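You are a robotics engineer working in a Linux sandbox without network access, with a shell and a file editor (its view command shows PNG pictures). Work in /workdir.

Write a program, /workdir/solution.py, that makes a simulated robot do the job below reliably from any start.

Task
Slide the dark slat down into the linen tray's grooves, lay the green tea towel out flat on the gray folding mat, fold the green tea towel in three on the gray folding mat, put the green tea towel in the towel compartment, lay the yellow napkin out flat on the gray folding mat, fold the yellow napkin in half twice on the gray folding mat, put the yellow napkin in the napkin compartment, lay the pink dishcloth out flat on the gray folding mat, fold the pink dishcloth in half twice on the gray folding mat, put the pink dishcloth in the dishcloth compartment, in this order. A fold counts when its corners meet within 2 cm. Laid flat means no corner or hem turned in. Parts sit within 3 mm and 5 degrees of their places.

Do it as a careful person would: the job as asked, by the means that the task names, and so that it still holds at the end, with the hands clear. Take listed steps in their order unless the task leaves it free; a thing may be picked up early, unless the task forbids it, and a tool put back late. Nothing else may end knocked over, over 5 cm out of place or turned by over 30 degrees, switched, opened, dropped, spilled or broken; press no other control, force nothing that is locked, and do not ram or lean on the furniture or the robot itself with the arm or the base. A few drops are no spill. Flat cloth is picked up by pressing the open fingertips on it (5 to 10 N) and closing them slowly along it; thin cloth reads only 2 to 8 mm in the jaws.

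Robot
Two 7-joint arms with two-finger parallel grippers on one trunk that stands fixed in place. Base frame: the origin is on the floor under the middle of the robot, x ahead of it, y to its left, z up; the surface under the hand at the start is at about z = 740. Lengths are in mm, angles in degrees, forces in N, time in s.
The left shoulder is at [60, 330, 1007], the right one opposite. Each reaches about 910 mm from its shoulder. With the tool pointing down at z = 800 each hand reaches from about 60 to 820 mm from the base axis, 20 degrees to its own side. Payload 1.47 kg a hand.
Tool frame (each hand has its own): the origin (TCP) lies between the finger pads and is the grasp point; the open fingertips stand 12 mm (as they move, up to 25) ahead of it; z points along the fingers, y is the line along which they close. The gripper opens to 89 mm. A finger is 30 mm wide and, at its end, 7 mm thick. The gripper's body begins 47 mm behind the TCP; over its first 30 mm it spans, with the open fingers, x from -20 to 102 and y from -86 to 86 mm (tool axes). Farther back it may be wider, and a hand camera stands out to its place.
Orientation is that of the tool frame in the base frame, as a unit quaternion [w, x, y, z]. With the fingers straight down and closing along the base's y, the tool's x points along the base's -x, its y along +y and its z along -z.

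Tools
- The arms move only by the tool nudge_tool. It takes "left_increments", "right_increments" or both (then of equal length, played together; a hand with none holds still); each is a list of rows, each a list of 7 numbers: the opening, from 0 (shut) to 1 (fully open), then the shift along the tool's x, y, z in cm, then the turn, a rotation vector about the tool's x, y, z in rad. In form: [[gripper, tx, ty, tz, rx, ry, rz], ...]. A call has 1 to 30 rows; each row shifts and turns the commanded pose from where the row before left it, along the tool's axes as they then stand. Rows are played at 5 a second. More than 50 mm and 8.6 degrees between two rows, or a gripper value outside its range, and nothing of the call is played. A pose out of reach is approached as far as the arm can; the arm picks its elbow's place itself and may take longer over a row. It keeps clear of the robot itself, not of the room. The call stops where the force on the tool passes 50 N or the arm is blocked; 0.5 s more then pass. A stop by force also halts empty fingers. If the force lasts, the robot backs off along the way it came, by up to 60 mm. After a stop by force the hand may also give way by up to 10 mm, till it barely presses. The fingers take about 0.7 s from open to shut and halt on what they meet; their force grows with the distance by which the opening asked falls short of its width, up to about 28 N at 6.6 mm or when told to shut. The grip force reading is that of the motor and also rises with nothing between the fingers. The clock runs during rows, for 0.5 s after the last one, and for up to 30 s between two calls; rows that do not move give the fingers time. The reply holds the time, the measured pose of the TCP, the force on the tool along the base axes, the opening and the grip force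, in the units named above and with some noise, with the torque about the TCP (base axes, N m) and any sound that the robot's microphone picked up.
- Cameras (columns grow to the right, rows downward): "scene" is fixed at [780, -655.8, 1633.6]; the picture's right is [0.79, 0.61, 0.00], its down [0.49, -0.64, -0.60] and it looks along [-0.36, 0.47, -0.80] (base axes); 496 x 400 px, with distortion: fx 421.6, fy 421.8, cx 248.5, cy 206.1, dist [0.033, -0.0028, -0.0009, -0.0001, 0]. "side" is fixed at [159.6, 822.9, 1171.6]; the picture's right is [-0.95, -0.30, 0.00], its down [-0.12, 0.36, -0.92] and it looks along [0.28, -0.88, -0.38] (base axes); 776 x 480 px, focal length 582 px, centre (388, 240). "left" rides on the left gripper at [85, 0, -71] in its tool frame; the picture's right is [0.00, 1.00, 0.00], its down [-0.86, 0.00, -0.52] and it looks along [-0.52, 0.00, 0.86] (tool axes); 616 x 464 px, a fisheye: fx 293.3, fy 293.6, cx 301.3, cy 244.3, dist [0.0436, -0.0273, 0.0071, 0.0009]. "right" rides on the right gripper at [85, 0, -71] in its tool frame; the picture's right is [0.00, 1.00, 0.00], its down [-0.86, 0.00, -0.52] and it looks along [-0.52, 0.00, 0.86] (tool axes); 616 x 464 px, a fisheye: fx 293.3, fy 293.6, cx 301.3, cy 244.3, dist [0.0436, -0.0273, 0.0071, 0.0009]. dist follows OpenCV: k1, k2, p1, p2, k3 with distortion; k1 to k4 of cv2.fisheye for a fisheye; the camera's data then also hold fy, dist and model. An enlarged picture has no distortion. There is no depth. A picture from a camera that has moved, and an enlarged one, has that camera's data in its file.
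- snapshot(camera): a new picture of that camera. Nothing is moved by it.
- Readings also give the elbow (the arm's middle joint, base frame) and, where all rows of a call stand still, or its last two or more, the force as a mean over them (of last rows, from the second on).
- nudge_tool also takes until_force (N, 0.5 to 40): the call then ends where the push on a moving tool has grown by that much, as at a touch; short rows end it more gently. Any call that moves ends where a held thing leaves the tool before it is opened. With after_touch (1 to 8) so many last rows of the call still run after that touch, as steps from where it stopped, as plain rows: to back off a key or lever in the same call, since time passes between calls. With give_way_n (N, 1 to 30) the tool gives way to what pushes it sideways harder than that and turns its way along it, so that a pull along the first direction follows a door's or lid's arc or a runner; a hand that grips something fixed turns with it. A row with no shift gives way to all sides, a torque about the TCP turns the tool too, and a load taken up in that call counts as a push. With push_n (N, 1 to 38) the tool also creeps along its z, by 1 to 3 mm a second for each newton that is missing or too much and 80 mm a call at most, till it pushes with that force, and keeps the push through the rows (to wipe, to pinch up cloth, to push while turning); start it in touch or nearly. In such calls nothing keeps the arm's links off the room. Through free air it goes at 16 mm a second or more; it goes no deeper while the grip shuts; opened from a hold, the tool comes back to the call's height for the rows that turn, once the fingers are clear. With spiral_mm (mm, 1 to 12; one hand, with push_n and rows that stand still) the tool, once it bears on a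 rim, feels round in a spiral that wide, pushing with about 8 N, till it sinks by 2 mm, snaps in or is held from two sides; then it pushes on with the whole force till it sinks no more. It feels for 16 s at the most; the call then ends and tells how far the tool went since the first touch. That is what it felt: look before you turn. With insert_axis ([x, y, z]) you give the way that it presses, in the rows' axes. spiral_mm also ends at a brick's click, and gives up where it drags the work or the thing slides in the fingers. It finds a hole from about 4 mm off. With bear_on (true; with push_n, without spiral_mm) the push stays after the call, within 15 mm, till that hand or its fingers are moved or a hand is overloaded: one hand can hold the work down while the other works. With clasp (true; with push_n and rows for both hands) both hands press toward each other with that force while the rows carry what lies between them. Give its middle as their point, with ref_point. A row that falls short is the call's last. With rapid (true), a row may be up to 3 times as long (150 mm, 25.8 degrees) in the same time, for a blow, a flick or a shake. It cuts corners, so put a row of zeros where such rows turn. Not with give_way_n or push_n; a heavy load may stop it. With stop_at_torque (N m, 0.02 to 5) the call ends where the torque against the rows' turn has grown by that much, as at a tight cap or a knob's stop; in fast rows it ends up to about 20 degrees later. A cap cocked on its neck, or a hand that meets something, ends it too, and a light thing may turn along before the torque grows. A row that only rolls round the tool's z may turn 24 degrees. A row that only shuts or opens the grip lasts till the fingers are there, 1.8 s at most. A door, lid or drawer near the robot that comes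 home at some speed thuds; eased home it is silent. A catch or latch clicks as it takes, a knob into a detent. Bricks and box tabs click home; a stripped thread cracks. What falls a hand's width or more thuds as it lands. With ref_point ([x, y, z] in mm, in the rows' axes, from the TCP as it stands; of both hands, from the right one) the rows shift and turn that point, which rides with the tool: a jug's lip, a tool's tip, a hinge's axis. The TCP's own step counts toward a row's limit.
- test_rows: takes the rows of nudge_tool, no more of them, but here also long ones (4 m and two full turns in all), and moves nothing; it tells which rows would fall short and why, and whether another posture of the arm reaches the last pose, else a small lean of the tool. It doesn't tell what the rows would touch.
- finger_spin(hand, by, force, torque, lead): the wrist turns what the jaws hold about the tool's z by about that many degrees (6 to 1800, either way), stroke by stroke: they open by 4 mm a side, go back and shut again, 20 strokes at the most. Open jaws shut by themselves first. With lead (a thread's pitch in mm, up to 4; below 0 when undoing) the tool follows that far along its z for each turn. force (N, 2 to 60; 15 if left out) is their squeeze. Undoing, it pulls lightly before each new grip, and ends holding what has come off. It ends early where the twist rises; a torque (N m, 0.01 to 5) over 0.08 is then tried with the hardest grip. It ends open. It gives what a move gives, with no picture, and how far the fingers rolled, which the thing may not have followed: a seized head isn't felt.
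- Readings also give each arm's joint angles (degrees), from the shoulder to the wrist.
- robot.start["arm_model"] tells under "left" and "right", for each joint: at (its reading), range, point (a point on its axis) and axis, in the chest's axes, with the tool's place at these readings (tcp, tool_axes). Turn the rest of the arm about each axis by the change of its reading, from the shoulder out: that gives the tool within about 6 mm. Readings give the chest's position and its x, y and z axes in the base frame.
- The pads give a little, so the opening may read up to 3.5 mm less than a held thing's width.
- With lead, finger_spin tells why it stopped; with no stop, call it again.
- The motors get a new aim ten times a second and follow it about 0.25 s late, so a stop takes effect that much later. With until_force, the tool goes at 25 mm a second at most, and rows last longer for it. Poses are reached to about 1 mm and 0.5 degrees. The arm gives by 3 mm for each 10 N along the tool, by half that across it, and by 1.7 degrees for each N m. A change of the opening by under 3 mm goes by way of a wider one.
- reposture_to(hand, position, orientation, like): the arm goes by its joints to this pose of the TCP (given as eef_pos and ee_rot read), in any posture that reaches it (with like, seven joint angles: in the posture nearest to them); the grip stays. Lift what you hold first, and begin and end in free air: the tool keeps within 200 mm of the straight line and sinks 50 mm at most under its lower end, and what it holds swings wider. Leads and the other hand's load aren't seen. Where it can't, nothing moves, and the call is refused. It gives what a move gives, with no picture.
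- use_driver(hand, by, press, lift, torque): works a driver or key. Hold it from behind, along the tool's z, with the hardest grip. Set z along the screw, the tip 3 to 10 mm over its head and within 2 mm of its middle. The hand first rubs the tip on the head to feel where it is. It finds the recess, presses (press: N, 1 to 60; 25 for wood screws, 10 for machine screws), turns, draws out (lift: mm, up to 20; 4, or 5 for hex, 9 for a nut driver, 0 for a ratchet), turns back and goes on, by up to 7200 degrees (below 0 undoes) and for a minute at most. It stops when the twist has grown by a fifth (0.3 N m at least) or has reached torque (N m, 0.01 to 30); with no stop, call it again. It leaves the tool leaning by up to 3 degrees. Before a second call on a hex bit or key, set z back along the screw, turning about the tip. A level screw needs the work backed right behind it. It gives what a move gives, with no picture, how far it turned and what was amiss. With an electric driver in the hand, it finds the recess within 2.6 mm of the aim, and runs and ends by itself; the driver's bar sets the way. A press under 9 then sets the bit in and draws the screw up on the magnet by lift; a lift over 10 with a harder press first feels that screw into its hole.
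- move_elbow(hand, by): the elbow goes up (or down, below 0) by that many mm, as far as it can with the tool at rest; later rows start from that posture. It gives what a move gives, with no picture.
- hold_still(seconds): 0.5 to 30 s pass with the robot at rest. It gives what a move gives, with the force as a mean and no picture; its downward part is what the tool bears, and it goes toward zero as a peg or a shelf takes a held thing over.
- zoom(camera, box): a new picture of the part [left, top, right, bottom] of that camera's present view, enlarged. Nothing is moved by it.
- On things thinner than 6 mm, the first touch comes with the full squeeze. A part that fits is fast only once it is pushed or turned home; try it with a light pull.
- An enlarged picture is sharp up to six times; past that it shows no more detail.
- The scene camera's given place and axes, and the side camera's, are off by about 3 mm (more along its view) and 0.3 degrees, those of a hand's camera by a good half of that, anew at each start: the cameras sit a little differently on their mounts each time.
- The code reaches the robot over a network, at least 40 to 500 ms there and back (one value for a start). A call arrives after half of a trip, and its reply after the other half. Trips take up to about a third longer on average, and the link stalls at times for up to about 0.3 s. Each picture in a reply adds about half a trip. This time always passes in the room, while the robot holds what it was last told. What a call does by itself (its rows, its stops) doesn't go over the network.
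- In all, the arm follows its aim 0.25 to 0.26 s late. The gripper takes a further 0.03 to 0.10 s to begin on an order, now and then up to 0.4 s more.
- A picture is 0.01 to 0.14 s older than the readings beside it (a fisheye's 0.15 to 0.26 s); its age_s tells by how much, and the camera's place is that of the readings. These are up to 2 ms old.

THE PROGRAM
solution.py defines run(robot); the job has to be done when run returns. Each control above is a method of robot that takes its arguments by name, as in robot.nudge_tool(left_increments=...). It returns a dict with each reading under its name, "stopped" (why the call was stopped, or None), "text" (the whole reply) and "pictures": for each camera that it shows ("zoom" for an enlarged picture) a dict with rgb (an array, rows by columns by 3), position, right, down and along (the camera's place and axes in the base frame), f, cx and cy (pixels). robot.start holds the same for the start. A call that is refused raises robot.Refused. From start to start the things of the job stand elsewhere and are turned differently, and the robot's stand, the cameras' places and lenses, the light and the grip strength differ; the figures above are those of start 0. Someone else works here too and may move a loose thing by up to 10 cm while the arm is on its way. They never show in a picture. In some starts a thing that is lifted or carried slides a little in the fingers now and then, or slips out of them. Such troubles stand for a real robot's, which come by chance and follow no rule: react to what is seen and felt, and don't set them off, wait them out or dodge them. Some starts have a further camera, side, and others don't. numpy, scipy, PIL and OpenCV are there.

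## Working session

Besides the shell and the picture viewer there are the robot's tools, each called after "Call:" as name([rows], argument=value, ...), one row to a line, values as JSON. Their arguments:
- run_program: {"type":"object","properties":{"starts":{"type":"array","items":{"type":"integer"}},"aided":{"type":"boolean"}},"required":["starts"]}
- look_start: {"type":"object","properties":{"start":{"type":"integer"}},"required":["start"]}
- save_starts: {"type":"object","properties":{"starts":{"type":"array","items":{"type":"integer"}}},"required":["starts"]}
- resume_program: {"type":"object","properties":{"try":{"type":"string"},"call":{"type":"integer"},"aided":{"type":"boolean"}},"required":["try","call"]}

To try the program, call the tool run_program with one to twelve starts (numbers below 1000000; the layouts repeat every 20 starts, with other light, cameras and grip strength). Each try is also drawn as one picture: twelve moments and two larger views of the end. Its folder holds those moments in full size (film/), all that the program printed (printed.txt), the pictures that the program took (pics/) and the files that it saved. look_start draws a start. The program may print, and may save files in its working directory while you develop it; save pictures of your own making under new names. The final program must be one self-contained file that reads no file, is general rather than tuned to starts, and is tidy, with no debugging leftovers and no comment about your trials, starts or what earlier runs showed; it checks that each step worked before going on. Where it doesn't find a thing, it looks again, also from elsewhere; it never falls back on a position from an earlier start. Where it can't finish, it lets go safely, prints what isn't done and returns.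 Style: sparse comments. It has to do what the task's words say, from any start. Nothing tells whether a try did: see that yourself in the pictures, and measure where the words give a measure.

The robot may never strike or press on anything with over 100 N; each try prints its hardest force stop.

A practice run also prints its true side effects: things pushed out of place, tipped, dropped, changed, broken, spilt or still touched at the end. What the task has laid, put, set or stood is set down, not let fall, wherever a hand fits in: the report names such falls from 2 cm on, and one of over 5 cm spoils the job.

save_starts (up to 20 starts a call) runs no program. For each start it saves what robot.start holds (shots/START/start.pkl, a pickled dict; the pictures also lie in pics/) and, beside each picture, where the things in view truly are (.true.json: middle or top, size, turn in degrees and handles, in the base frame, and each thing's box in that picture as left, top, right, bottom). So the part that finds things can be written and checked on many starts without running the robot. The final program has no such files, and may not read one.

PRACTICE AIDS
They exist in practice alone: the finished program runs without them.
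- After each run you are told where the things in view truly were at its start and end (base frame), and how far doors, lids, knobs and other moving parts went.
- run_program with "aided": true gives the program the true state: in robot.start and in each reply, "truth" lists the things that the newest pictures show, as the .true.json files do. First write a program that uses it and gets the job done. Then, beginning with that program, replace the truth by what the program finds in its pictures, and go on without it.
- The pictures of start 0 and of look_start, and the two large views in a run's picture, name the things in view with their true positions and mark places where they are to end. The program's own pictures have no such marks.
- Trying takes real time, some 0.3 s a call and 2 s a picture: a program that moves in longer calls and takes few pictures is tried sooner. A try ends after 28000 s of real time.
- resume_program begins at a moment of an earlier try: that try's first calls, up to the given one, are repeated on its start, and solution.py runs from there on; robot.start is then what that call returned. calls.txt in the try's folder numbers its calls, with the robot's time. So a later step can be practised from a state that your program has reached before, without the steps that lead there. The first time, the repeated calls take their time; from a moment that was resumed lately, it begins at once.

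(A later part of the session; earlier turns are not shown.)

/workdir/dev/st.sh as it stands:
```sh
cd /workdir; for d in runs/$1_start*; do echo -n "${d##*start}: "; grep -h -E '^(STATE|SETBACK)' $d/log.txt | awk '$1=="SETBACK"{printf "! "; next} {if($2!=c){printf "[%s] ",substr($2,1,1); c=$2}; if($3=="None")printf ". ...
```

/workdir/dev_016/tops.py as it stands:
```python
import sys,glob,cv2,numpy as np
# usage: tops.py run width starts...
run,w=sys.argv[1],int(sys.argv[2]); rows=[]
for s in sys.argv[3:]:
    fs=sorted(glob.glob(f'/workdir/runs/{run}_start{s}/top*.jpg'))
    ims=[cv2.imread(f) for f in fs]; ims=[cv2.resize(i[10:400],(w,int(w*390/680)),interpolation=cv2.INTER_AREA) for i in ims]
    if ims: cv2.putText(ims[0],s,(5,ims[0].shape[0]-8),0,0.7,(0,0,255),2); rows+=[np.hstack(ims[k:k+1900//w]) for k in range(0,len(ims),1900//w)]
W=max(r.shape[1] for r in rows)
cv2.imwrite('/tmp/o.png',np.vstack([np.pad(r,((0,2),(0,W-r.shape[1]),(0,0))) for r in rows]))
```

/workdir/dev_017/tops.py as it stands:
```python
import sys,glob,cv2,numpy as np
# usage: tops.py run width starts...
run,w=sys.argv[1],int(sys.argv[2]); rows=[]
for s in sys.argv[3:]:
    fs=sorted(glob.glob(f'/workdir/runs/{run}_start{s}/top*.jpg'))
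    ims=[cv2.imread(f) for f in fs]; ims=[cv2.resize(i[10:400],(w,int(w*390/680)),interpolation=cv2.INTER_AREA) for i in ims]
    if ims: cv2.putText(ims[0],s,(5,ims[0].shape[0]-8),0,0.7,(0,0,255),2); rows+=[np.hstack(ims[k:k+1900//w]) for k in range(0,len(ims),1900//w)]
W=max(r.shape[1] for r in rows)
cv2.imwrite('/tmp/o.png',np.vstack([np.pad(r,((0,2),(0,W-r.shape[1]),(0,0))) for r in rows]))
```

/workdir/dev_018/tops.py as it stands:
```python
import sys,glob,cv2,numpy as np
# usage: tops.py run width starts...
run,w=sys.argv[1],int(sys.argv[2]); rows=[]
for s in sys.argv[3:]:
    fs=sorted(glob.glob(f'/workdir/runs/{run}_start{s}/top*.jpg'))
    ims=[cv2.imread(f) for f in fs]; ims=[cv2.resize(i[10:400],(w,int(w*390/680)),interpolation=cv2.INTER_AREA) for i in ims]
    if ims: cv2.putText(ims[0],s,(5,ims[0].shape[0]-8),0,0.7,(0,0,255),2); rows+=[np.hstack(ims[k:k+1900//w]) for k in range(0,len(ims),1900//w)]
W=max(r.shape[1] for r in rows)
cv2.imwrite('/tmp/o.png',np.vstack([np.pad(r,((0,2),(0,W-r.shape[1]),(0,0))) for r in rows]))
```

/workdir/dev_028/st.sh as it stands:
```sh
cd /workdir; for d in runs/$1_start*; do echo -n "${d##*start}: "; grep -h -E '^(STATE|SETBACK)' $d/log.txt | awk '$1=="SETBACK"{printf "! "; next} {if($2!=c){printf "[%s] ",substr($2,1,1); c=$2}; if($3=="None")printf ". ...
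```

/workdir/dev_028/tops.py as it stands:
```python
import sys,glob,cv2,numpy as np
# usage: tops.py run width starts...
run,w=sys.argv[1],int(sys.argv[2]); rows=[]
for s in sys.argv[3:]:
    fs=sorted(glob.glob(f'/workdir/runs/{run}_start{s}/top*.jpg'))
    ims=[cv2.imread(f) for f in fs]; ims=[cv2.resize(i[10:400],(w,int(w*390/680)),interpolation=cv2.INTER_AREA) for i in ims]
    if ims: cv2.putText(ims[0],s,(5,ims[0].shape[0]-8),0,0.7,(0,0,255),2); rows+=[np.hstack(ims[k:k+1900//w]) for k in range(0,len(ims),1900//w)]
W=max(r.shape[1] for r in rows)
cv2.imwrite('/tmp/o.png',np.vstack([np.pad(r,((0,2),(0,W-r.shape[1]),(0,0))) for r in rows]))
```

Call:
run_program(starts=[2,8,17,3,39,15,13,19,11,12,14,45])

```text
start 2: the program ran to its end; ended at 284 s after 147 calls; force stops 2, the hardest at 50 N; side effects: none; picture: runs/037_start2/film.png
truly, at the start (base frame, mm): dark slat middle [499.0, -445.0, 773.0], turned -2.0 degrees; green tea towel middle [374.0, -418.0, 758.0]; gray folding mat top [401.0, -70.0, 743.0], turned -90.0 degrees; towel compartment top [652.0, -314.0, 746.0], turned -90.0 degrees; yellow napkin middle [387.0, 293.0, 759.0]; napkin compartment top [652.0, -53.0, 746.0], turned -90.0 degrees; pink dishcloth middle [540.0, 346.0, 756.0]; dishcloth compartment top [652.0, 131.0, 746.0], turned -90.0 degrees; linen tray middle [652.0, -130.0, 761.0], turned -90.0 degrees; slat stand middle [499.0, -445.0, 751.0], turned -2.0 degrees
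truly, at the end (base frame, mm): dark slat middle [499.0, -445.0, 773.0], turned -2.0 degrees; green tea towel middle [374.0, -418.0, 758.0]; gray folding mat top [401.0, -70.0, 743.0], turned -90.0 degrees; towel compartment top [652.0, -314.0, 746.0], turned -90.0 degrees; yellow napkin middle [355.0, 7.0, 752.0]; napkin compartment top [652.0, -53.0, 746.0], turned -90.0 degrees; pink dishcloth middle [541.0, 347.0, 756.0]; dishcloth compartment top [652.0, 131.0, 746.0], turned -90.0 degrees; slat stand middle [499.0, -445.0, 751.0], turned -2.0 degrees; linen tray middle [652.0, -130.0, 761.0], turned -90.0 degrees
132 yellow a hand could not get to its place
197 yellow stopped in row 4 (left hand): the force on the tool passed its limit a
221 yellow stopped in row 4 (right hand): the force on the tool passed its limit 
Not done: folding and putting away the yellow napkin

start 8: the program ran to its end; ended at 265 s after 139 calls; force stops 0; side effects: none; picture: runs/037_start8/film.png
truly, at the start (base frame, mm): dark slat middle [491.0, -445.0, 773.0], turned -8.0 degrees; green tea towel middle [374.0, -418.0, 758.0]; gray folding mat top [401.0, -70.0, 743.0], turned -90.0 degrees; towel compartment top [652.0, -314.0, 746.0], turned -90.0 degrees; yellow napkin middle [387.0, 293.0, 759.0]; napkin compartment top [652.0, -53.0, 746.0], turned -90.0 degrees; pink dishcloth middle [540.0, 346.0, 756.0]; dishcloth compartment top [652.0, 131.0, 746.0], turned -90.0 degrees; linen tray middle [652.0, -130.0, 761.0], turned -90.0 degrees; slat stand middle [491.0, -445.0, 751.0], turned -8.0 degrees
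truly, at the end (base frame, mm): dark slat middle [491.0, -445.0, 773.0], turned -8.0 degrees; green tea towel middle [374.0, -418.0, 758.0]; gray folding mat top [401.0, -70.0, 743.0], turned -90.0 degrees; towel compartment top [652.0, -314.0, 746.0], turned -90.0 degrees; yellow napkin middle [445.0, 8.0, 749.0]; napkin compartment top [652.0, -53.0, 746.0], turned -90.0 degrees; pink dishcloth middle [541.0, 347.0, 756.0]; dishcloth compartment top [652.0, 131.0, 746.0], turned -90.0 degrees; slat stand middle [491.0, -445.0, 751.0], turned -8.0 degrees; linen tray middle [652.0, -130.0, 761.0], turned -90.0 degrees
77 yellow stopped in row 3 (left hand): the held thing left the tool; the comman
249 yellow stopped in row 3 (left hand): the held thing left the tool; the comman
Not done: folding and putting away the yellow napkin

start 17: the program ran to its end; ended at 277 s after 143 calls; force stops 0; side effects: none; picture: runs/037_start17/film.png
truly, at the start (base frame, mm): dark slat middle [499.0, -447.0, 773.0], turned 1.0 degrees; green tea towel middle [374.0, -418.0, 758.0]; gray folding mat top [401.0, -70.0, 743.0], turned -90.0 degrees; towel compartment top [652.0, -314.0, 746.0], turned -90.0 degrees; yellow napkin middle [387.0, 293.0, 759.0]; napkin compartment top [652.0, -53.0, 746.0], turned -90.0 degrees; pink dishcloth middle [540.0, 346.0, 756.0]; dishcloth compartment top [652.0, 131.0, 746.0], turned -90.0 degrees; linen tray middle [652.0, -130.0, 761.0], turned -90.0 degrees; slat stand middle [499.0, -447.0, 751.0], turned 1.0 degrees
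truly, at the end (base frame, mm): dark slat middle [499.0, -447.0, 773.0], turned 1.0 degrees; green tea towel middle [374.0, -418.0, 758.0]; gray folding mat top [401.0, -70.0, 743.0], turned -90.0 degrees; towel compartment top [652.0, -314.0, 746.0], turned -90.0 degrees; yellow napkin middle [399.0, -11.0, 745.0]; napkin compartment top [652.0, -53.0, 746.0], turned -90.0 degrees; pink dishcloth middle [540.0, 346.0, 756.0]; dishcloth compartment top [652.0, 131.0, 746.0], turned -90.0 degrees; slat stand middle [499.0, -447.0, 751.0], turned 1.0 degrees; linen tray middle [652.0, -130.0, 761.0], turned -90.0 degrees
Not done: folding and putting away the yellow napkin

start 3: the program ran to its end; ended at 271 s after 123 calls; force stops 0; side effects: none; picture: runs/037_start3/film.png
truly, at the start (base frame, mm): dark slat middle [469.0, -459.0, 773.0], turned 10.0 degrees; green tea towel middle [374.0, -418.0, 758.0]; gray folding mat top [401.0, -70.0, 743.0], turned -90.0 degrees; towel compartment top [652.0, -314.0, 746.0], turned -90.0 degrees; yellow napkin middle [387.0, 293.0, 759.0]; napkin compartment top [652.0, -53.0, 746.0], turned -90.0 degrees; pink dishcloth middle [540.0, 346.0, 756.0]; dishcloth compartment top [652.0, 131.0, 746.0], turned -90.0 degrees; linen tray middle [652.0, -130.0, 761.0], turned -90.0 degrees
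truly, at the end (base frame, mm): dark slat middle [469.0, -459.0, 773.0], turned 10.0 degrees; green tea towel middle [374.0, -418.0, 758.0]; gray folding mat top [401.0, -70.0, 743.0], turned -90.0 degrees; towel compartment top [652.0, -314.0, 746.0], turned -90.0 degrees; yellow napkin middle [405.0, -4.0, 745.0]; napkin compartment top [652.0, -53.0, 746.0], turned -90.0 degrees; pink dishcloth middle [541.0, 347.0, 755.0]; dishcloth compartment top [652.0, 131.0, 746.0], turned -90.0 degrees; slat stand middle [469.0, -459.0, 751.0], turned 10.0 degrees; linen tray middle [652.0, -130.0, 761.0], turned -90.0 degrees
Not done: folding and putting away the yellow napkin

start 39: the program ran to its end; ended at 272 s after 139 calls; force stops 0; side effects: none; picture: runs/037_start39/film.png
truly, at the start (base frame, mm): dark slat middle [493.0, -455.0, 773.0], turned 24.0 degrees; green tea towel middle [374.0, -418.0, 758.0]; gray folding mat top [401.0, -70.0, 743.0], turned -90.0 degrees; towel compartment top [652.0, -314.0, 746.0], turned -90.0 degrees; yellow napkin middle [387.0, 293.0, 759.0]; napkin compartment top [652.0, -53.0, 746.0], turned -90.0 degrees; pink dishcloth middle [540.0, 346.0, 756.0]; dishcloth compartment top [652.0, 131.0, 746.0], turned -90.0 degrees; linen tray middle [652.0, -130.0, 761.0], turned -90.0 degrees; slat stand middle [493.0, -455.0, 751.0], turned 24.0 degrees
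truly, at the end (base frame, mm): dark slat middle [493.0, -455.0, 773.0], turned 24.0 degrees; green tea towel middle [374.0, -418.0, 758.0]; gray folding mat top [401.0, -70.0, 743.0], turned -90.0 degrees; towel compartment top [652.0, -314.0, 746.0], turned -90.0 degrees; yellow napkin middle [372.0, -98.0, 755.0]; napkin compartment top [652.0, -53.0, 746.0], turned -90.0 degrees; pink dishcloth middle [541.0, 347.0, 755.0]; dishcloth compartment top [652.0, 131.0, 746.0], turned -90.0 degrees; slat stand middle [493.0, -455.0, 751.0], turned 24.0 degrees; linen tray middle [652.0, -130.0, 761.0], turned -90.0 degrees
226 yellow a hand could not get to its place
Not done: folding and putting away the yellow napkin

start 15: the program ran to its end; ended at 287 s after 132 calls; force stops 2, the hardest at 51 N; side effects: none; picture: runs/037_start15/film.png
truly, at the start (base frame, mm): dark slat middle [489.0, -475.0, 773.0], turned 33.0 degrees; green tea towel middle [374.0, -418.0, 758.0]; gray folding mat top [401.0, -70.0, 743.0], turned -90.0 degrees; towel compartment top [652.0, -314.0, 746.0], turned -90.0 degrees; yellow napkin middle [387.0, 293.0, 759.0]; napkin compartment top [652.0, -53.0, 746.0], turned -90.0 degrees; pink dishcloth middle [540.0, 346.0, 756.0]; dishcloth compartment top [652.0, 131.0, 746.0], turned -90.0 degrees; linen tray middle [652.0, -130.0, 761.0], turned -90.0 degrees; slat stand middle [489.0, -475.0, 751.0], turned 33.0 degrees
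truly, at the end (base frame, mm): dark slat middle [489.0, -475.0, 773.0], turned 33.0 degrees; green tea towel middle [374.0, -418.0, 758.0]; gray folding mat top [401.0, -70.0, 743.0], turned -90.0 degrees; towel compartment top [652.0, -314.0, 746.0], turned -90.0 degrees; yellow napkin middle [418.0, -116.0, 749.0]; napkin compartment top [652.0, -53.0, 746.0], turned -90.0 degrees; pink dishcloth middle [541.0, 346.0, 756.0]; dishcloth compartment top [652.0, 131.0, 746.0], turned -90.0 degrees; slat stand middle [489.0, -475.0, 751.0], turned 33.0 degrees; linen tray middle [652.0, -130.0, 761.0], turned -90.0 degrees
152 yellow stopped in row 4 (right hand): the force on the tool passed its limit 
179 yellow stopped in row 6 (right hand): the force on the tool passed its limit 
Not done: folding and putting away the yellow napkin

start 13: the program ran to its end; ended at 269 s after 140 calls; force stops 0; side effects: none; picture: runs/037_start13/film.png
truly, at the start (base frame, mm): dark slat middle [498.0, -494.0, 773.0], turned 18.0 degrees; green tea towel middle [374.0, -418.0, 758.0]; gray folding mat top [401.0, -70.0, 743.0], turned -90.0 degrees; towel compartment top [652.0, -314.0, 746.0], turned -90.0 degrees; yellow napkin middle [387.0, 293.0, 759.0]; napkin compartment top [652.0, -53.0, 746.0], turned -90.0 degrees; pink dishcloth middle [540.0, 346.0, 756.0]; dishcloth compartment top [652.0, 131.0, 746.0], turned -90.0 degrees; linen tray middle [652.0, -130.0, 761.0], turned -90.0 degrees; slat stand middle [498.0, -494.0, 751.0], turned 18.0 degrees
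truly, at the end (base frame, mm): dark slat middle [498.0, -494.0, 773.0], turned 18.0 degrees; green tea towel middle [374.0, -418.0, 758.0]; gray folding mat top [401.0, -70.0, 743.0], turned -90.0 degrees; towel compartment top [652.0, -314.0, 746.0], turned -90.0 degrees; yellow napkin middle [404.0, -18.0, 745.0]; napkin compartment top [652.0, -53.0, 746.0], turned -90.0 degrees; pink dishcloth middle [541.0, 347.0, 755.0]; dishcloth compartment top [652.0, 131.0, 746.0], turned -90.0 degrees; slat stand middle [498.0, -494.0, 751.0], turned 18.0 degrees; linen tray middle [652.0, -130.0, 761.0], turned -90.0 degrees
86 yellow stopped in row 3 (right hand): the held thing left the tool; the comma
Not done: folding and putting away the yellow napkin

start 19: the program ran to its end; ended at 282 s after 155 calls; force stops 0; side effects: none; picture: runs/037_start19/film.png
truly, at the start (base frame, mm): dark slat middle [493.0, -455.0, 773.0], turned 24.0 degrees; green tea towel middle [374.0, -418.0, 758.0]; gray folding mat top [401.0, -70.0, 743.0], turned -90.0 degrees; towel compartment top [652.0, -314.0, 746.0], turned -90.0 degrees; yellow napkin middle [387.0, 293.0, 759.0]; napkin compartment top [652.0, -53.0, 746.0], turned -90.0 degrees; pink dishcloth middle [540.0, 346.0, 756.0]; dishcloth compartment top [652.0, 131.0, 746.0], turned -90.0 degrees; slat stand middle [493.0, -455.0, 751.0], turned 24.0 degrees; linen tray middle [652.0, -130.0, 761.0], turned -90.0 degrees
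truly, at the end (base frame, mm): dark slat middle [493.0, -455.0, 773.0], turned 24.0 degrees; green tea towel middle [374.0, -418.0, 758.0]; gray folding mat top [401.0, -70.0, 743.0], turned -90.0 degrees; towel compartment top [652.0, -314.0, 746.0], turned -90.0 degrees; yellow napkin middle [385.0, -6.0, 751.0]; napkin compartment top [652.0, -53.0, 746.0], turned -90.0 degrees; pink dishcloth middle [541.0, 347.0, 755.0]; dishcloth compartment top [652.0, 131.0, 746.0], turned -90.0 degrees; slat stand middle [493.0, -455.0, 751.0], turned 24.0 degrees; linen tray middle [652.0, -130.0, 761.0], turned -90.0 degrees
Not done: folding and putting away the yellow napkin

start 11: the program ran to its end; ended at 271 s after 115 calls; force stops 3, the hardest at 50 N; side effects: none; picture: runs/037_start11/film.png
truly, at the start (base frame, mm): dark slat middle [491.0, -431.0, 773.0], turned -7.0 degrees; green tea towel middle [374.0, -418.0, 758.0]; gray folding mat top [401.0, -70.0, 743.0], turned -90.0 degrees; towel compartment top [652.0, -314.0, 746.0], turned -90.0 degrees; yellow napkin middle [387.0, 293.0, 759.0]; napkin compartment top [652.0, -53.0, 746.0], turned -90.0 degrees; pink dishcloth middle [540.0, 346.0, 756.0]; dishcloth compartment top [652.0, 131.0, 746.0], turned -90.0 degrees; linen tray middle [652.0, -130.0, 761.0], turned -90.0 degrees; slat stand middle [491.0, -431.0, 751.0], turned -7.0 degrees
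truly, at the end (base frame, mm): dark slat middle [491.0, -431.0, 773.0], turned -7.0 degrees; green tea towel middle [374.0, -418.0, 758.0]; gray folding mat top [401.0, -70.0, 743.0], turned -90.0 degrees; towel compartment top [652.0, -314.0, 746.0], turned -90.0 degrees; yellow napkin middle [387.0, 293.0, 759.0]; napkin compartment top [652.0, -53.0, 746.0], turned -90.0 degrees; pink dishcloth middle [474.0, 1.0, 749.0]; dishcloth compartment top [652.0, 131.0, 746.0], turned -90.0 degrees; slat stand middle [491.0, -431.0, 751.0], turned -7.0 degrees; linen tray middle [652.0, -130.0, 761.0], turned -90.0 degrees
166 pink stopped in row 6 (left hand): the force on the tool passed its limit a
195 pink stopped in row 4 (left hand): the force on the tool passed its limit a
224 pink stopped in row 7 (left hand): the force on the tool passed its limit a
Not done: folding and putting away the pink dishcloth

start 12: the program ran to its end; ended at 292 s after 157 calls; force stops 1, the hardest at 55 N; side effects: none; picture: runs/037_start12/film.png
truly, at the start (base frame, mm): dark slat middle [479.0, -466.0, 773.0], turned -20.0 degrees; green tea towel middle [374.0, -418.0, 758.0]; gray folding mat top [401.0, -70.0, 743.0], turned -90.0 degrees; towel compartment top [652.0, -314.0, 746.0], turned -90.0 degrees; yellow napkin middle [387.0, 293.0, 759.0]; napkin compartment top [652.0, -53.0, 746.0], turned -90.0 degrees; pink dishcloth middle [541.0, 346.0, 756.0]; dishcloth compartment top [652.0, 131.0, 746.0], turned -90.0 degrees; linen tray middle [652.0, -130.0, 761.0], turned -90.0 degrees; slat stand middle [479.0, -466.0, 751.0], turned -20.0 degrees
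truly, at the end (base frame, mm): dark slat middle [479.0, -466.0, 773.0], turned -20.0 degrees; green tea towel middle [374.0, -418.0, 758.0]; gray folding mat top [401.0, -70.0, 743.0], turned -90.0 degrees; towel compartment top [652.0, -314.0, 746.0], turned -90.0 degrees; yellow napkin middle [387.0, 293.0, 759.0]; napkin compartment top [652.0, -53.0, 746.0], turned -90.0 degrees; pink dishcloth middle [405.0, -69.0, 752.0]; dishcloth compartment top [652.0, 131.0, 746.0], turned -90.0 degrees; slat stand middle [479.0, -466.0, 751.0], turned -20.0 degrees; linen tray middle [652.0, -130.0, 761.0], turned -90.0 degrees
55 pink stopped in row 5 (left hand): the force on the tool passed its limit a
97 pink stopped in row 3 (right hand): the held thing left the tool; the comma
155 pink stopped in row 16 (left hand): the held thing left the tool; the comma
Not done: folding and putting away the pink dishcloth

start 14: the program ran to its end; ended at 267 s after 135 calls; force stops 0; side effects: none; picture: runs/037_start14/film.png
truly, at the start (base frame, mm): dark slat middle [489.0, -424.0, 773.0], turned 16.0 degrees; green tea towel middle [374.0, -418.0, 758.0]; gray folding mat top [401.0, -70.0, 743.0], turned -90.0 degrees; towel compartment top [652.0, -314.0, 746.0], turned -90.0 degrees; yellow napkin middle [387.0, 293.0, 759.0]; napkin compartment top [652.0, -53.0, 746.0], turned -90.0 degrees; pink dishcloth middle [540.0, 346.0, 756.0]; dishcloth compartment top [652.0, 131.0, 746.0], turned -90.0 degrees; slat stand middle [489.0, -424.0, 751.0], turned 16.0 degrees; linen tray middle [652.0, -130.0, 761.0], turned -90.0 degrees
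truly, at the end (base frame, mm): dark slat middle [489.0, -424.0, 773.0], turned 16.0 degrees; green tea towel middle [374.0, -418.0, 758.0]; gray folding mat top [401.0, -70.0, 743.0], turned -90.0 degrees; towel compartment top [652.0, -314.0, 746.0], turned -90.0 degrees; yellow napkin middle [387.0, 293.0, 759.0]; napkin compartment top [652.0, -53.0, 746.0], turned -90.0 degrees; pink dishcloth middle [407.0, -10.0, 745.0]; dishcloth compartment top [652.0, 131.0, 746.0], turned -90.0 degrees; slat stand middle [489.0, -424.0, 751.0], turned 16.0 degrees; linen tray middle [652.0, -130.0, 761.0], turned -90.0 degrees
87 pink stopped in row 3 (left hand): the held thing left the tool; the comman
Not done: folding and putting away the pink dishcloth

start 45: the program ran to its end; ended at 270 s after 145 calls; force stops 2, the hardest at 50 N; side effects: none; picture: runs/037_start45/film.png
truly, at the start (base frame, mm): dark slat middle [477.0, -496.0, 773.0], turned -18.0 degrees; green tea towel middle [374.0, -418.0, 758.0]; gray folding mat top [401.0, -70.0, 743.0], turned -90.0 degrees; towel compartment top [652.0, -314.0, 746.0], turned -90.0 degrees; yellow napkin middle [387.0, 293.0, 759.0]; napkin compartment top [652.0, -53.0, 746.0], turned -90.0 degrees; pink dishcloth middle [540.0, 346.0, 756.0]; dishcloth compartment top [652.0, 131.0, 746.0], turned -90.0 degrees; linen tray middle [652.0, -130.0, 761.0], turned -90.0 degrees; slat stand middle [477.0, -496.0, 751.0], turned -18.0 degrees
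truly, at the end (base frame, mm): dark slat middle [477.0, -496.0, 773.0], turned -18.0 degrees; green tea towel middle [374.0, -418.0, 758.0]; gray folding mat top [401.0, -70.0, 743.0], turned -90.0 degrees; towel compartment top [652.0, -314.0, 746.0], turned -90.0 degrees; yellow napkin middle [387.0, 293.0, 759.0]; napkin compartment top [652.0, -53.0, 746.0], turned -90.0 degrees; pink dishcloth middle [424.0, -106.0, 756.0]; dishcloth compartment top [652.0, 131.0, 746.0], turned -90.0 degrees; slat stand middle [477.0, -496.0, 751.0], turned -18.0 degrees; linen tray middle [652.0, -130.0, 761.0], turned -90.0 degrees
121 pink stopped in row 4 (left hand): the force on the tool passed its limit a
143 pink stopped in row 7 (left hand): the force on the tool passed its limit a
240 pink a hand could not get to its place
Not done: folding and putting away the pink dishcloth
```

```bash
cd /workdir; bash dev/st.sh 037; for s in 2 8 17 3 39 15 13 19 11 12 14 45; do echo "== $s $(grep VAR runs/037_start$s/log.txt)"; grep -E "^(SAVE [0-9]+ (crease|edge|wipe|rub)|EXCESS|LOWER|SETBACK)" -A0 runs/037_start$s/log.txt | grep -v '^--' | cut -c1-90 | tr '\n' ';'; echo; done; ls runs/037_start*/film[0-9]*.jpg; python3 dev/tops.py 037 135 2 8 17 3 39 15 13 19 11 12 14 45
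```

```text
11: [p] .... 0@131  1@154 !  1@186 !  1@210 ! .. end 267
12: [p] ..! ..! ..! .. 0@218  1@236 .. end 289
13: [y] ....! ......... end 266
14: [p] ....! ........ 0@263  end 263
15: [y] .... 0@122  1@144 !  1@166 ! .... end 282
17: [y] .. 0@56  1@77 ......... end 274
19: [y] ..... 0@116 ... 0@190  1@207 ... end 279
2: [y] ... 0@83 ..! . 0@167  1@189 !  1@211 ! ... end 281
3: [y] ... 0@94 ....... end 267
39: [y] .. 0@58 .......! .. end 268
45: [p] .... 0@93  1@114 !  1@134 ! ... 0@228 ! . end 266
8: [y] ...! . 0@115  1@137 ....! . end 261
== 2 VAR {'cloth': 'yellow', 'fs': 14, 'stroke': 12, 'aside': 42}
SAVE 3 crease;EXCESS 1 [11.   5.1  6.4 19.6];SETBACK a hand could not get to its place;SAVE 7 crease;EXCESS 1 [12.9 -7.   2.9  4.6];SAVE 8 edge 19;SETBACK stopped in row 4 (left hand): the force on the tool passed its limit at 50 N (the ;EXCESS 2 [136.1  11.  138.4  -7.3];EXCESS 1 [ 4.8 11.   7.1 -7.3];SAVE 9 edge 19;SETBACK stopped in row 4 (right hand): the force on the tool passed its limit at 50 N (the;EXCESS 2 [137.9  15.  138.6  -6.9];EXCESS 1 [ 6.6 15.   7.3 -6.9];
== 8 VAR {'cloth': 'yellow', 'fs': 9, 'stroke': 24, 'aside': 48}
SETBACK stopped in row 3 (left hand): the held thing left the tool; the commanded pose is ;SAVE 4 crease;EXCESS 1 [  5.4 -14.    3.4   8. ];SAVE 5 edge 11;LOWER [53. 37.] [-79.  72.] 8;EXCESS 2 [16.5  7.9 13.2 -0.5];EXCESS 1 [-116.     7.9 -119.2   -0.5];SETBACK stopped in row 3 (left hand): the held thing left the tool; the commanded pose is ;
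== 17 VAR {'cloth': 'yellow', 'fs': 14, 'stroke': 12, 'aside': 42}
SAVE 2 crease;EXCESS 1 [  5.4 -12.2   0.4   4.6];SAVE 3 edge 13;LOWER [41. 34.] [-73.  53.] 5;EXCESS 2 [-1.6 20.8 19.8 -3. ];EXCESS 1 [-132.7   20.8 -111.3   -3. ];SAVE 8 wipe 24;SAVE 9 rub 22;SAVE 11 wipe 24;
== 3 VAR {'cloth': 'yellow', 'fs': 9, 'stroke': 24, 'aside': 42}
SAVE 3 crease;EXCESS 1 [ 3.   3.4 10.3  3.1];
== 39 VAR {'cloth': 'yellow', 'fs': 14, 'stroke': 12, 'aside': 48}
SAVE 2 crease;EXCESS 1 [  2.5   6.1   3.8 -15.1];SETBACK a hand could not get to its place;
== 15 VAR {'cloth': 'yellow', 'fs': 14, 'stroke': 24, 'aside': 48}
SAVE 4 crease;EXCESS 1 [13.1  1.1  4.   0. ];SAVE 5 edge 7;SETBACK stopped in row 4 (right hand): the force on the tool passed its limit at 50 N (the;EXCESS 2 [124.7  -0.  121.5   2.4];EXCESS 1 [ -7.5  -0.  -10.7   2.4];SAVE 6 edge 6;SETBACK stopped in row 6 (right hand): the force on the tool passed its limit at 51 N (the;EXCESS 2 [1.288e+02 1.000e-01 1.005e+02 3.800e+00];EXCESS 1 [ -3.4   0.1 -31.7   3.8];
== 13 VAR {'cloth': 'yellow', 'fs': 9, 'stroke': 12, 'aside': 48}
SETBACK stopped in row 3 (right hand): the held thing left the tool; the commanded pose is;SAVE 8 wipe 16;SAVE 9 rub 18;SAVE 11 wipe 12;
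== 19 VAR {'cloth': 'yellow', 'fs': 9, 'stroke': 24, 'aside': 42}
SAVE 4 wipe 13;SAVE 5 crease;EXCESS 1 [  0.3 -14.2   5.6  -8. ];SAVE 8 wipe 10;SAVE 9 crease;EXCESS 1 [ 3.5 -0.9  8.5  3.6];SAVE 10 edge 19;LOWER [36. 33.] [-81.  59.] 2;EXCESS 2 [  8.6  -2.   12.5 -17.4];EXCESS 1 [-121.4   -2.  -117.5  -17.4];
== 11 VAR {'cloth': 'pink', 'fs': 14, 'stroke': 24, 'aside': 42}
SAVE 4 crease;EXCESS 1 [ 5.6  4.1  7.5 -8.2];SAVE 5 edge 18;SETBACK stopped in row 6 (left hand): the force on the tool passed its limit at 50 N (the ;EXCESS 2 [127.9  -4.4 116.8   4.8];EXCESS 1 [ 4.3 -4.4 -6.9  4.8];SAVE 6 edge 28;SETBACK stopped in row 4 (left hand): the force on the tool passed its limit at 50 N (the ;EXCESS 2 [115.3   3.2 129.2  -4.3];EXCESS 1 [-8.3  3.2  5.6 -4.3];SAVE 7 edge 26;SETBACK stopped in row 7 (left hand): the force on the tool passed its limit at 50 N (the ;EXCESS 2 [116.5  -2.7  90.    7.1];EXCESS 1 [ -7.1  -2.7 -33.6   7.1];
== 12 VAR {'cloth': 'pink', 'fs': 9, 'stroke': 12, 'aside': 42}
SETBACK stopped in row 5 (left hand): the force on the tool passed its limit at 55 N (the ;SETBACK stopped in row 3 (right hand): the held thing left the tool; the commanded pose is;SETBACK stopped in row 16 (left hand): the held thing left the tool; the commanded pose is;SAVE 8 crease;EXCESS 1 [3.2 8.8 5.7 5.5];SAVE 9 edge 20;LOWER [38. 22.] [-98.  63.] 7;EXCESS 2 [34.9 -7.1 20.6  7.3];EXCESS 1 [ -89.3   -7.1 -103.6    7.3];
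== 14 VAR {'cloth': 'pink', 'fs': 9, 'stroke': 12, 'aside': 48}
SETBACK stopped in row 3 (left hand): the held thing left the tool; the commanded pose is ;SAVE 9 wipe 25;SAVE 10 rub 15;
== 45 VAR {'cloth': 'pink', 'fs': 14, 'stroke': 24, 'aside': 48}
SAVE 3 wipe 13;SAVE 4 crease;EXCESS 1 [ 3.7 -7.   2.4  4.1];SAVE 5 edge 16;SETBACK stopped in row 4 (left hand): the force on the tool passed its limit at 50 N (the ;EXCESS 2 [122.4  -0.7 129.    1.9];EXCESS 1 [-4.8 -0.7  1.8  1.9];SAVE 6 edge 17;SETBACK stopped in row 7 (left hand): the force on the tool passed its limit at 50 N (the ;EXCESS 2 [111.9   4.9  97.4  -2.2];EXCESS 1 [-15.4   4.9 -29.8  -2.2];SAVE 10 crease;SETBACK a hand could not get to its place;EXCESS 1 [-57.6   1.  -30.1  15.9];
runs/037_start12/film10.jpg
runs/037_start17/film04.jpg
runs/037_start19/film11.jpg
runs/037_start8/film06.jpg
```

View /tmp/o.png

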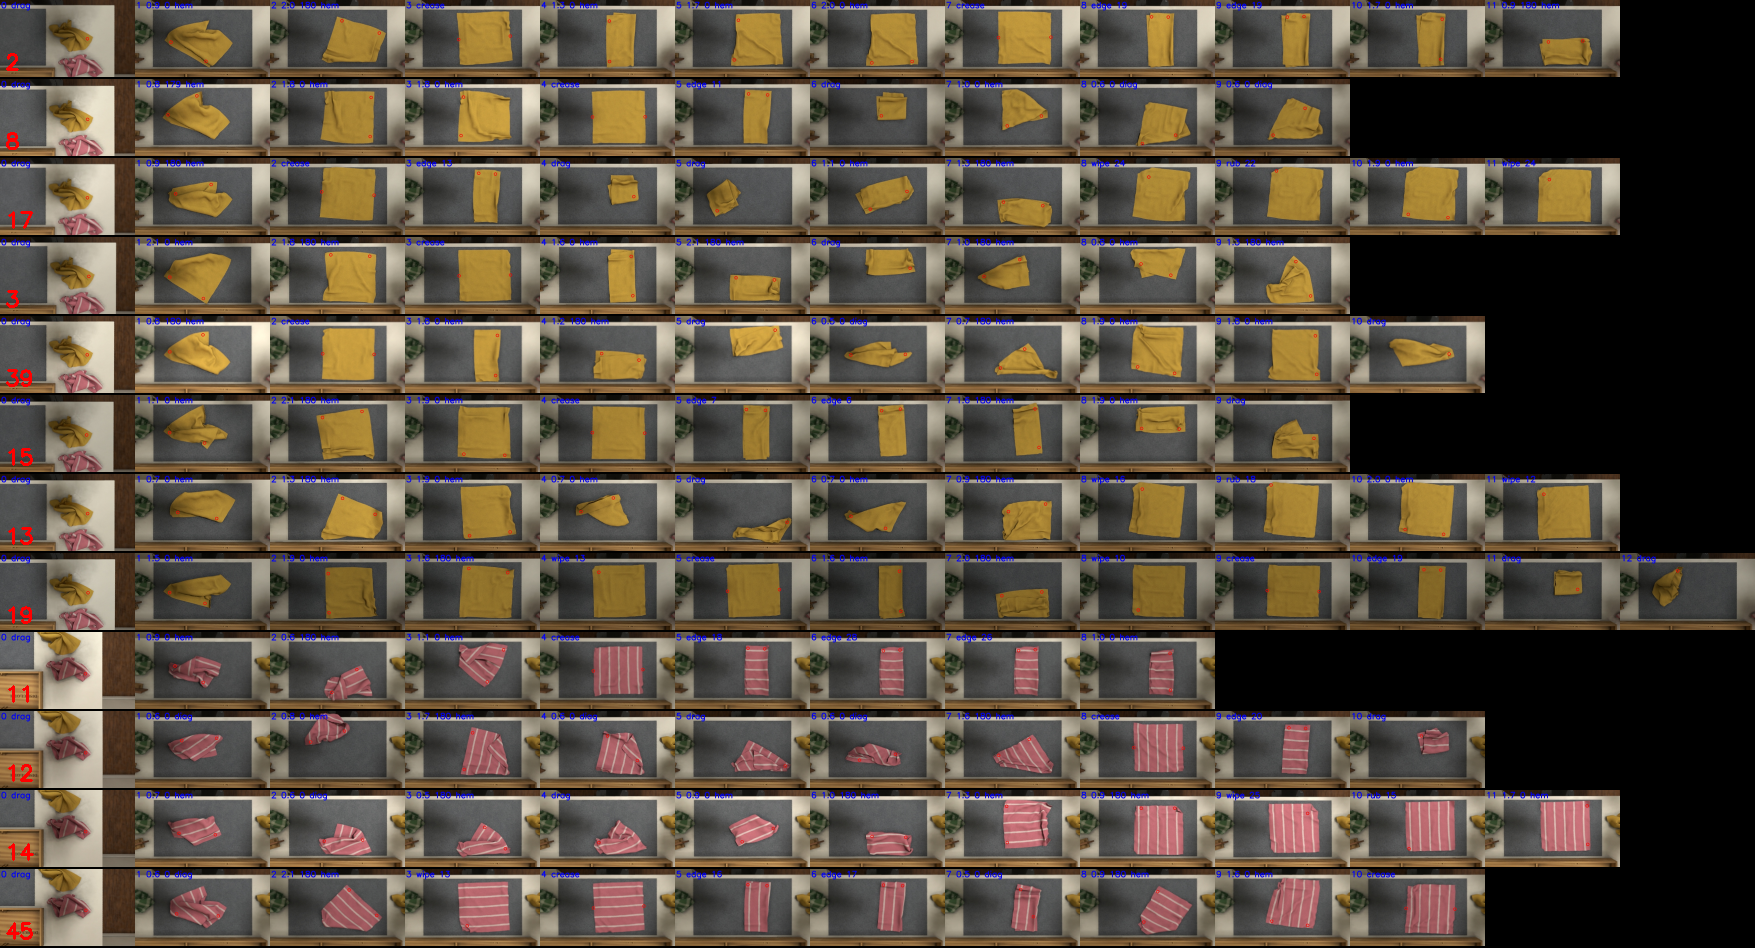

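```bash
cd /workdir; python3 - <<'E'
import cv2,numpy as np
rows=[]
for s,f,k in ((8,'06',6),(17,'04',4)):
    a=cv2.imread(f'runs/037_start{s}/film{f}.jpg')
    ims=[]
    for kk in (k-1,k):
        t=cv2.imread(f'runs/037_start{s}/top{kk:02d}.jpg')[20:320,210:510]; ims.append(np.clip(t*1.3,0,255).astype(np.uint8))
    rows.append(np.hstack([a,np.vstack(ims)]))
cv2.imwrite('/tmp/o.png',np.vstack(rows))
rows=[]
for s,f,k in ((19,'11',11),(12,'10',10)):
    a=cv2.imread(f'runs/037_start{s}/film{f}.jpg')
    ims=[]
    for kk in (k-1,k):
        t=cv2.imread(f'runs/037_start{s}/top{kk:02d}.jpg')[20:320,210:510]; ims.append(np.clip(t*1.3,0,255).astype(np.uint8))
    rows.append(np.hstack([a,np.vstack(ims)]))
cv2.imwrite('/tmp/o2.png',np.vstack(rows))
E
grep -A8 "SAVE 8 edge" runs/037_start2/log.txt | cut -c1-330; grep -A12 "SAVE 10 edge" runs/037_start19/log.txt | cut -c1-330
```

```text
SAVE 8 edge 19
  191.2 n6 l [299, 35, 836, 269, 4, -8, 53] err [1.4, 1.8, -1.5, -0.1] F [0.5, -0.8, -0.5] w 52.4 q [109, -25, -62, 151, -34, 37, 164] | r [298, -49, 836, -271, 4, 8, 53] err [0.2, 1.8, 1.6, -0.2] F [0.7, 0.5, 0.3] w 53.3 q [-13, -32, 63, 152, 46, 44, 105] 
  193.5 n7 l [299, 35, 746, 269, 4, -8, 53] err [-0.5, 2.2, -0.8, -0.2] F [-0.8, 2.4, 6.8] w 53.3 q [162, -10, -118, 155, -24, 14, 156] | r [298, -49, 746, -271, 4, 8, 53] err [0.6, 3.8, 1.6, -0.1] F [0.5, 0.1, -0.0] w 53.3 q [-49, -13, 106, 154, 47, 18, 105] 
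  194.8 n3 l [299, 35, 746, 269, 4, -8, 53] err [-0.6, 2.2, -0.8, -0.2] F [-0.6, 2.5, 6.5] w 53.3 q [162, -10, -117, 155, -24, 14, 156] | r [298, -49, 744, -271, 4, 8, 53] err [0.5, 3.7, 1.5, -0.1] F [-0.0, -0.2, 0.2] w 53.3 q [-51, -13, 108, 154, 48, 18, 104] 
  196.0 n3 l [299, 35, 746, 269, 4, -8, 53] err [-0.6, 2.1, -0.8, -0.2] F [-1.0, 2.6, 6.7] w 53.3 q [162, -10, -118, 155, -24, 14, 156] | r [298, -49, 742, -271, 4, 8, 53] err [0.4, 3.9, 2.7, -0.1] F [-1.4, -1.9, 7.2] w 54.5 q [-52, -14, 109, 154, 48, 19, 104] 
PRESS [('left', np.float64(6.7)), ('right', np.float64(7.2))]
  197.3 n8 l [327, 35, 747, 269, 4, -8, 0] err [-24.7, 1.2, -0.2, -0.3] F [-1.2, 1.1, 6.0] w 27.4 q [160, -11, -116, 153, -22, 16, 154] | r [326, -49, 743, -271, 4, 8, 0] err [-20.9, 2.9, 3.3, -0.2] F [-0.5, -3.6, 5.7] w 37.8 q [-54, -15, 109, 152, 47, 22, 103] STOP stopped in row 4 (left hand): the force on the tool passed its 
SETBACK stopped in row 4 (left hand): the force on the tool passed its limit at 50 N (the readings are from after the stop); the commanded pose is now the measured one
  198.3 n2 l [302, 36, 749, 269, 2, -7, 40] err [0.8, -0.1, -1.7, 0.0] F [-0.3, 0.8, -0.1] w 40.0 q [160, -11, -115, 154, -22, 16, 153] | r [305, -47, 749, -271, 3, 7, 40] err [-0.3, 0.5, -0.6, 0.2] F [-0.6, -1.1, -0.1] w 39.7 q [-52, -14, 107, 152, 46, 22, 104] 
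SAVE 10 edge 19
  209.3 n6 l [296, 49, 836, 269, 4, -8, 53] err [1.3, 0.0, -1.0, 0.5] F [0.0, -0.4, 0.3] w 53.1 q [38, -16, 12, 155, 9, 33, 131] | r [294, -35, 836, -271, 4, 8, 53] err [0.9, 0.9, 0.4, -0.1] F [-0.1, 0.6, -0.3] w 53.2 q [39, -14, 13, 153, 9, 32, 135] 
  211.2 n7 l [296, 49, 746, 269, 4, -8, 53] err [1.0, 0.3, -0.6, 0.2] F [0.1, 0.2, 0.9] w 53.1 q [37, 2, 13, 158, 8, 12, 132] | r [294, -35, 746, -271, 4, 8, 53] err [0.3, -0.1, -0.3, 0.1] F [-0.1, 0.1, 0.6] w 53.2 q [37, 3, 14, 156, 4, 11, 138] 
  212.4 n3 l [296, 49, 744, 269, 4, -8, 53] err [1.3, 0.2, 1.2, 0.2] F [-0.2, 1.2, 4.5] w 53.6 q [37, 2, 13, 158, 8, 12, 131] | r [294, -35, 744, -271, 4, 8, 53] err [0.3, -0.0, 1.4, 0.2] F [-0.6, -1.4, 4.7] w 53.4 q [37, 4, 14, 156, 4, 12, 138] 
PRESS [('left', np.float64(4.5)), ('right', np.float64(4.7))]
  215.2 n8 l [324, 48, 745, 269, 4, -8, 0] err [2.4, -0.4, 1.1, 0.4] F [-0.7, -1.1, 2.2] w 3.7 q [35, 5, 11, 154, 7, 13, 129] | r [322, -36, 745, -271, 4, 8, 0] err [1.5, 0.6, 1.5, 0.1] F [-1.7, 1.1, 5.0] w 11.9 q [35, 6, 12, 153, 4, 13, 135] 
PINCH [('left', 3.7), ('right', 11.9)]
  217.2 n6 l [459, 46, 937, 269, 0, -8, 0] err [0.6, 0.6, -0.1, 0.1] F [0.1, -1.6, -0.3] w 3.7 q [27, 1, 6, 118, 8, 57, 117] | r [458, -38, 937, -271, 0, 8, 0] err [1.0, -0.9, -0.0, 0.2] F [-0.9, 1.8, 0.6] w 3.8 q [26, 1, 7, 118, 8, 56, 120] 
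  219.0 n6 l [295, 42, 981, 270, 0, -8, 0] err [2.2, 0.2, -0.6, 0.4] F [-0.9, -0.9, 0.3] w 3.7 q [35, -26, 11, 136, 11, 64, 131] | r [295, -42, 981, -270, 0, 8, 0] err [0.6, -0.5, -0.5, -0.2] F [-0.4, 1.1, 0.0] w 3.8 q [35, -26, 11, 137, 12, 63, 130] 
  222.4 n13 l [460, 42, 805, 270, 0, -8, 0] err [2.2, 0.4, -0.9, 0.4] F [-0.3, -1.0, 0.1] w 3.7 q [28, 13, 6, 127, 9, 36, 117] | r [460, -42, 805, -270, 0, 8, 0] err [1.3, 0.0, -1.4, -0.2] F [-0.2, 1.6, 0.1] w 3.8 q [28, 13, 6, 127, 9, 36, 116] 
LOWER [36. 33.] [-81.  59.] 2
  225.6 n10 l [350, 55, 755, 272, -40, -9, 0] err [1.9, -0.4, -1.1, 0.4] F [-0.1, -1.3, 1.3] w 3.7 q [21, 31, 8, 113, 23, 70, 106] | r [353, -29, 755, -268, -40, 7, 0] err [1.9, 0.0, 0.6, 0.1] F [-0.2, 0.8, 1.8] w 3.8 q [23, 34, 10, 108, 22, 72, 107] 
  227.2 n3 l [339, 54, 765, 272, -40, -9, 30] err [2.1, 0.5, -1.3, 0.4] F [0.8, 0.9, -1.0] w 29.7 q [21, 28, 8, 116, 24, 70, 106] | r [341, -30, 765, -268, -40, 7, 30] err [1.1, 0.4, -0.5, 0.1] F [-0.4, 0.1, -0.2] w 29.3 q [23, 31, 10, 111, 22, 72, 108] 
```

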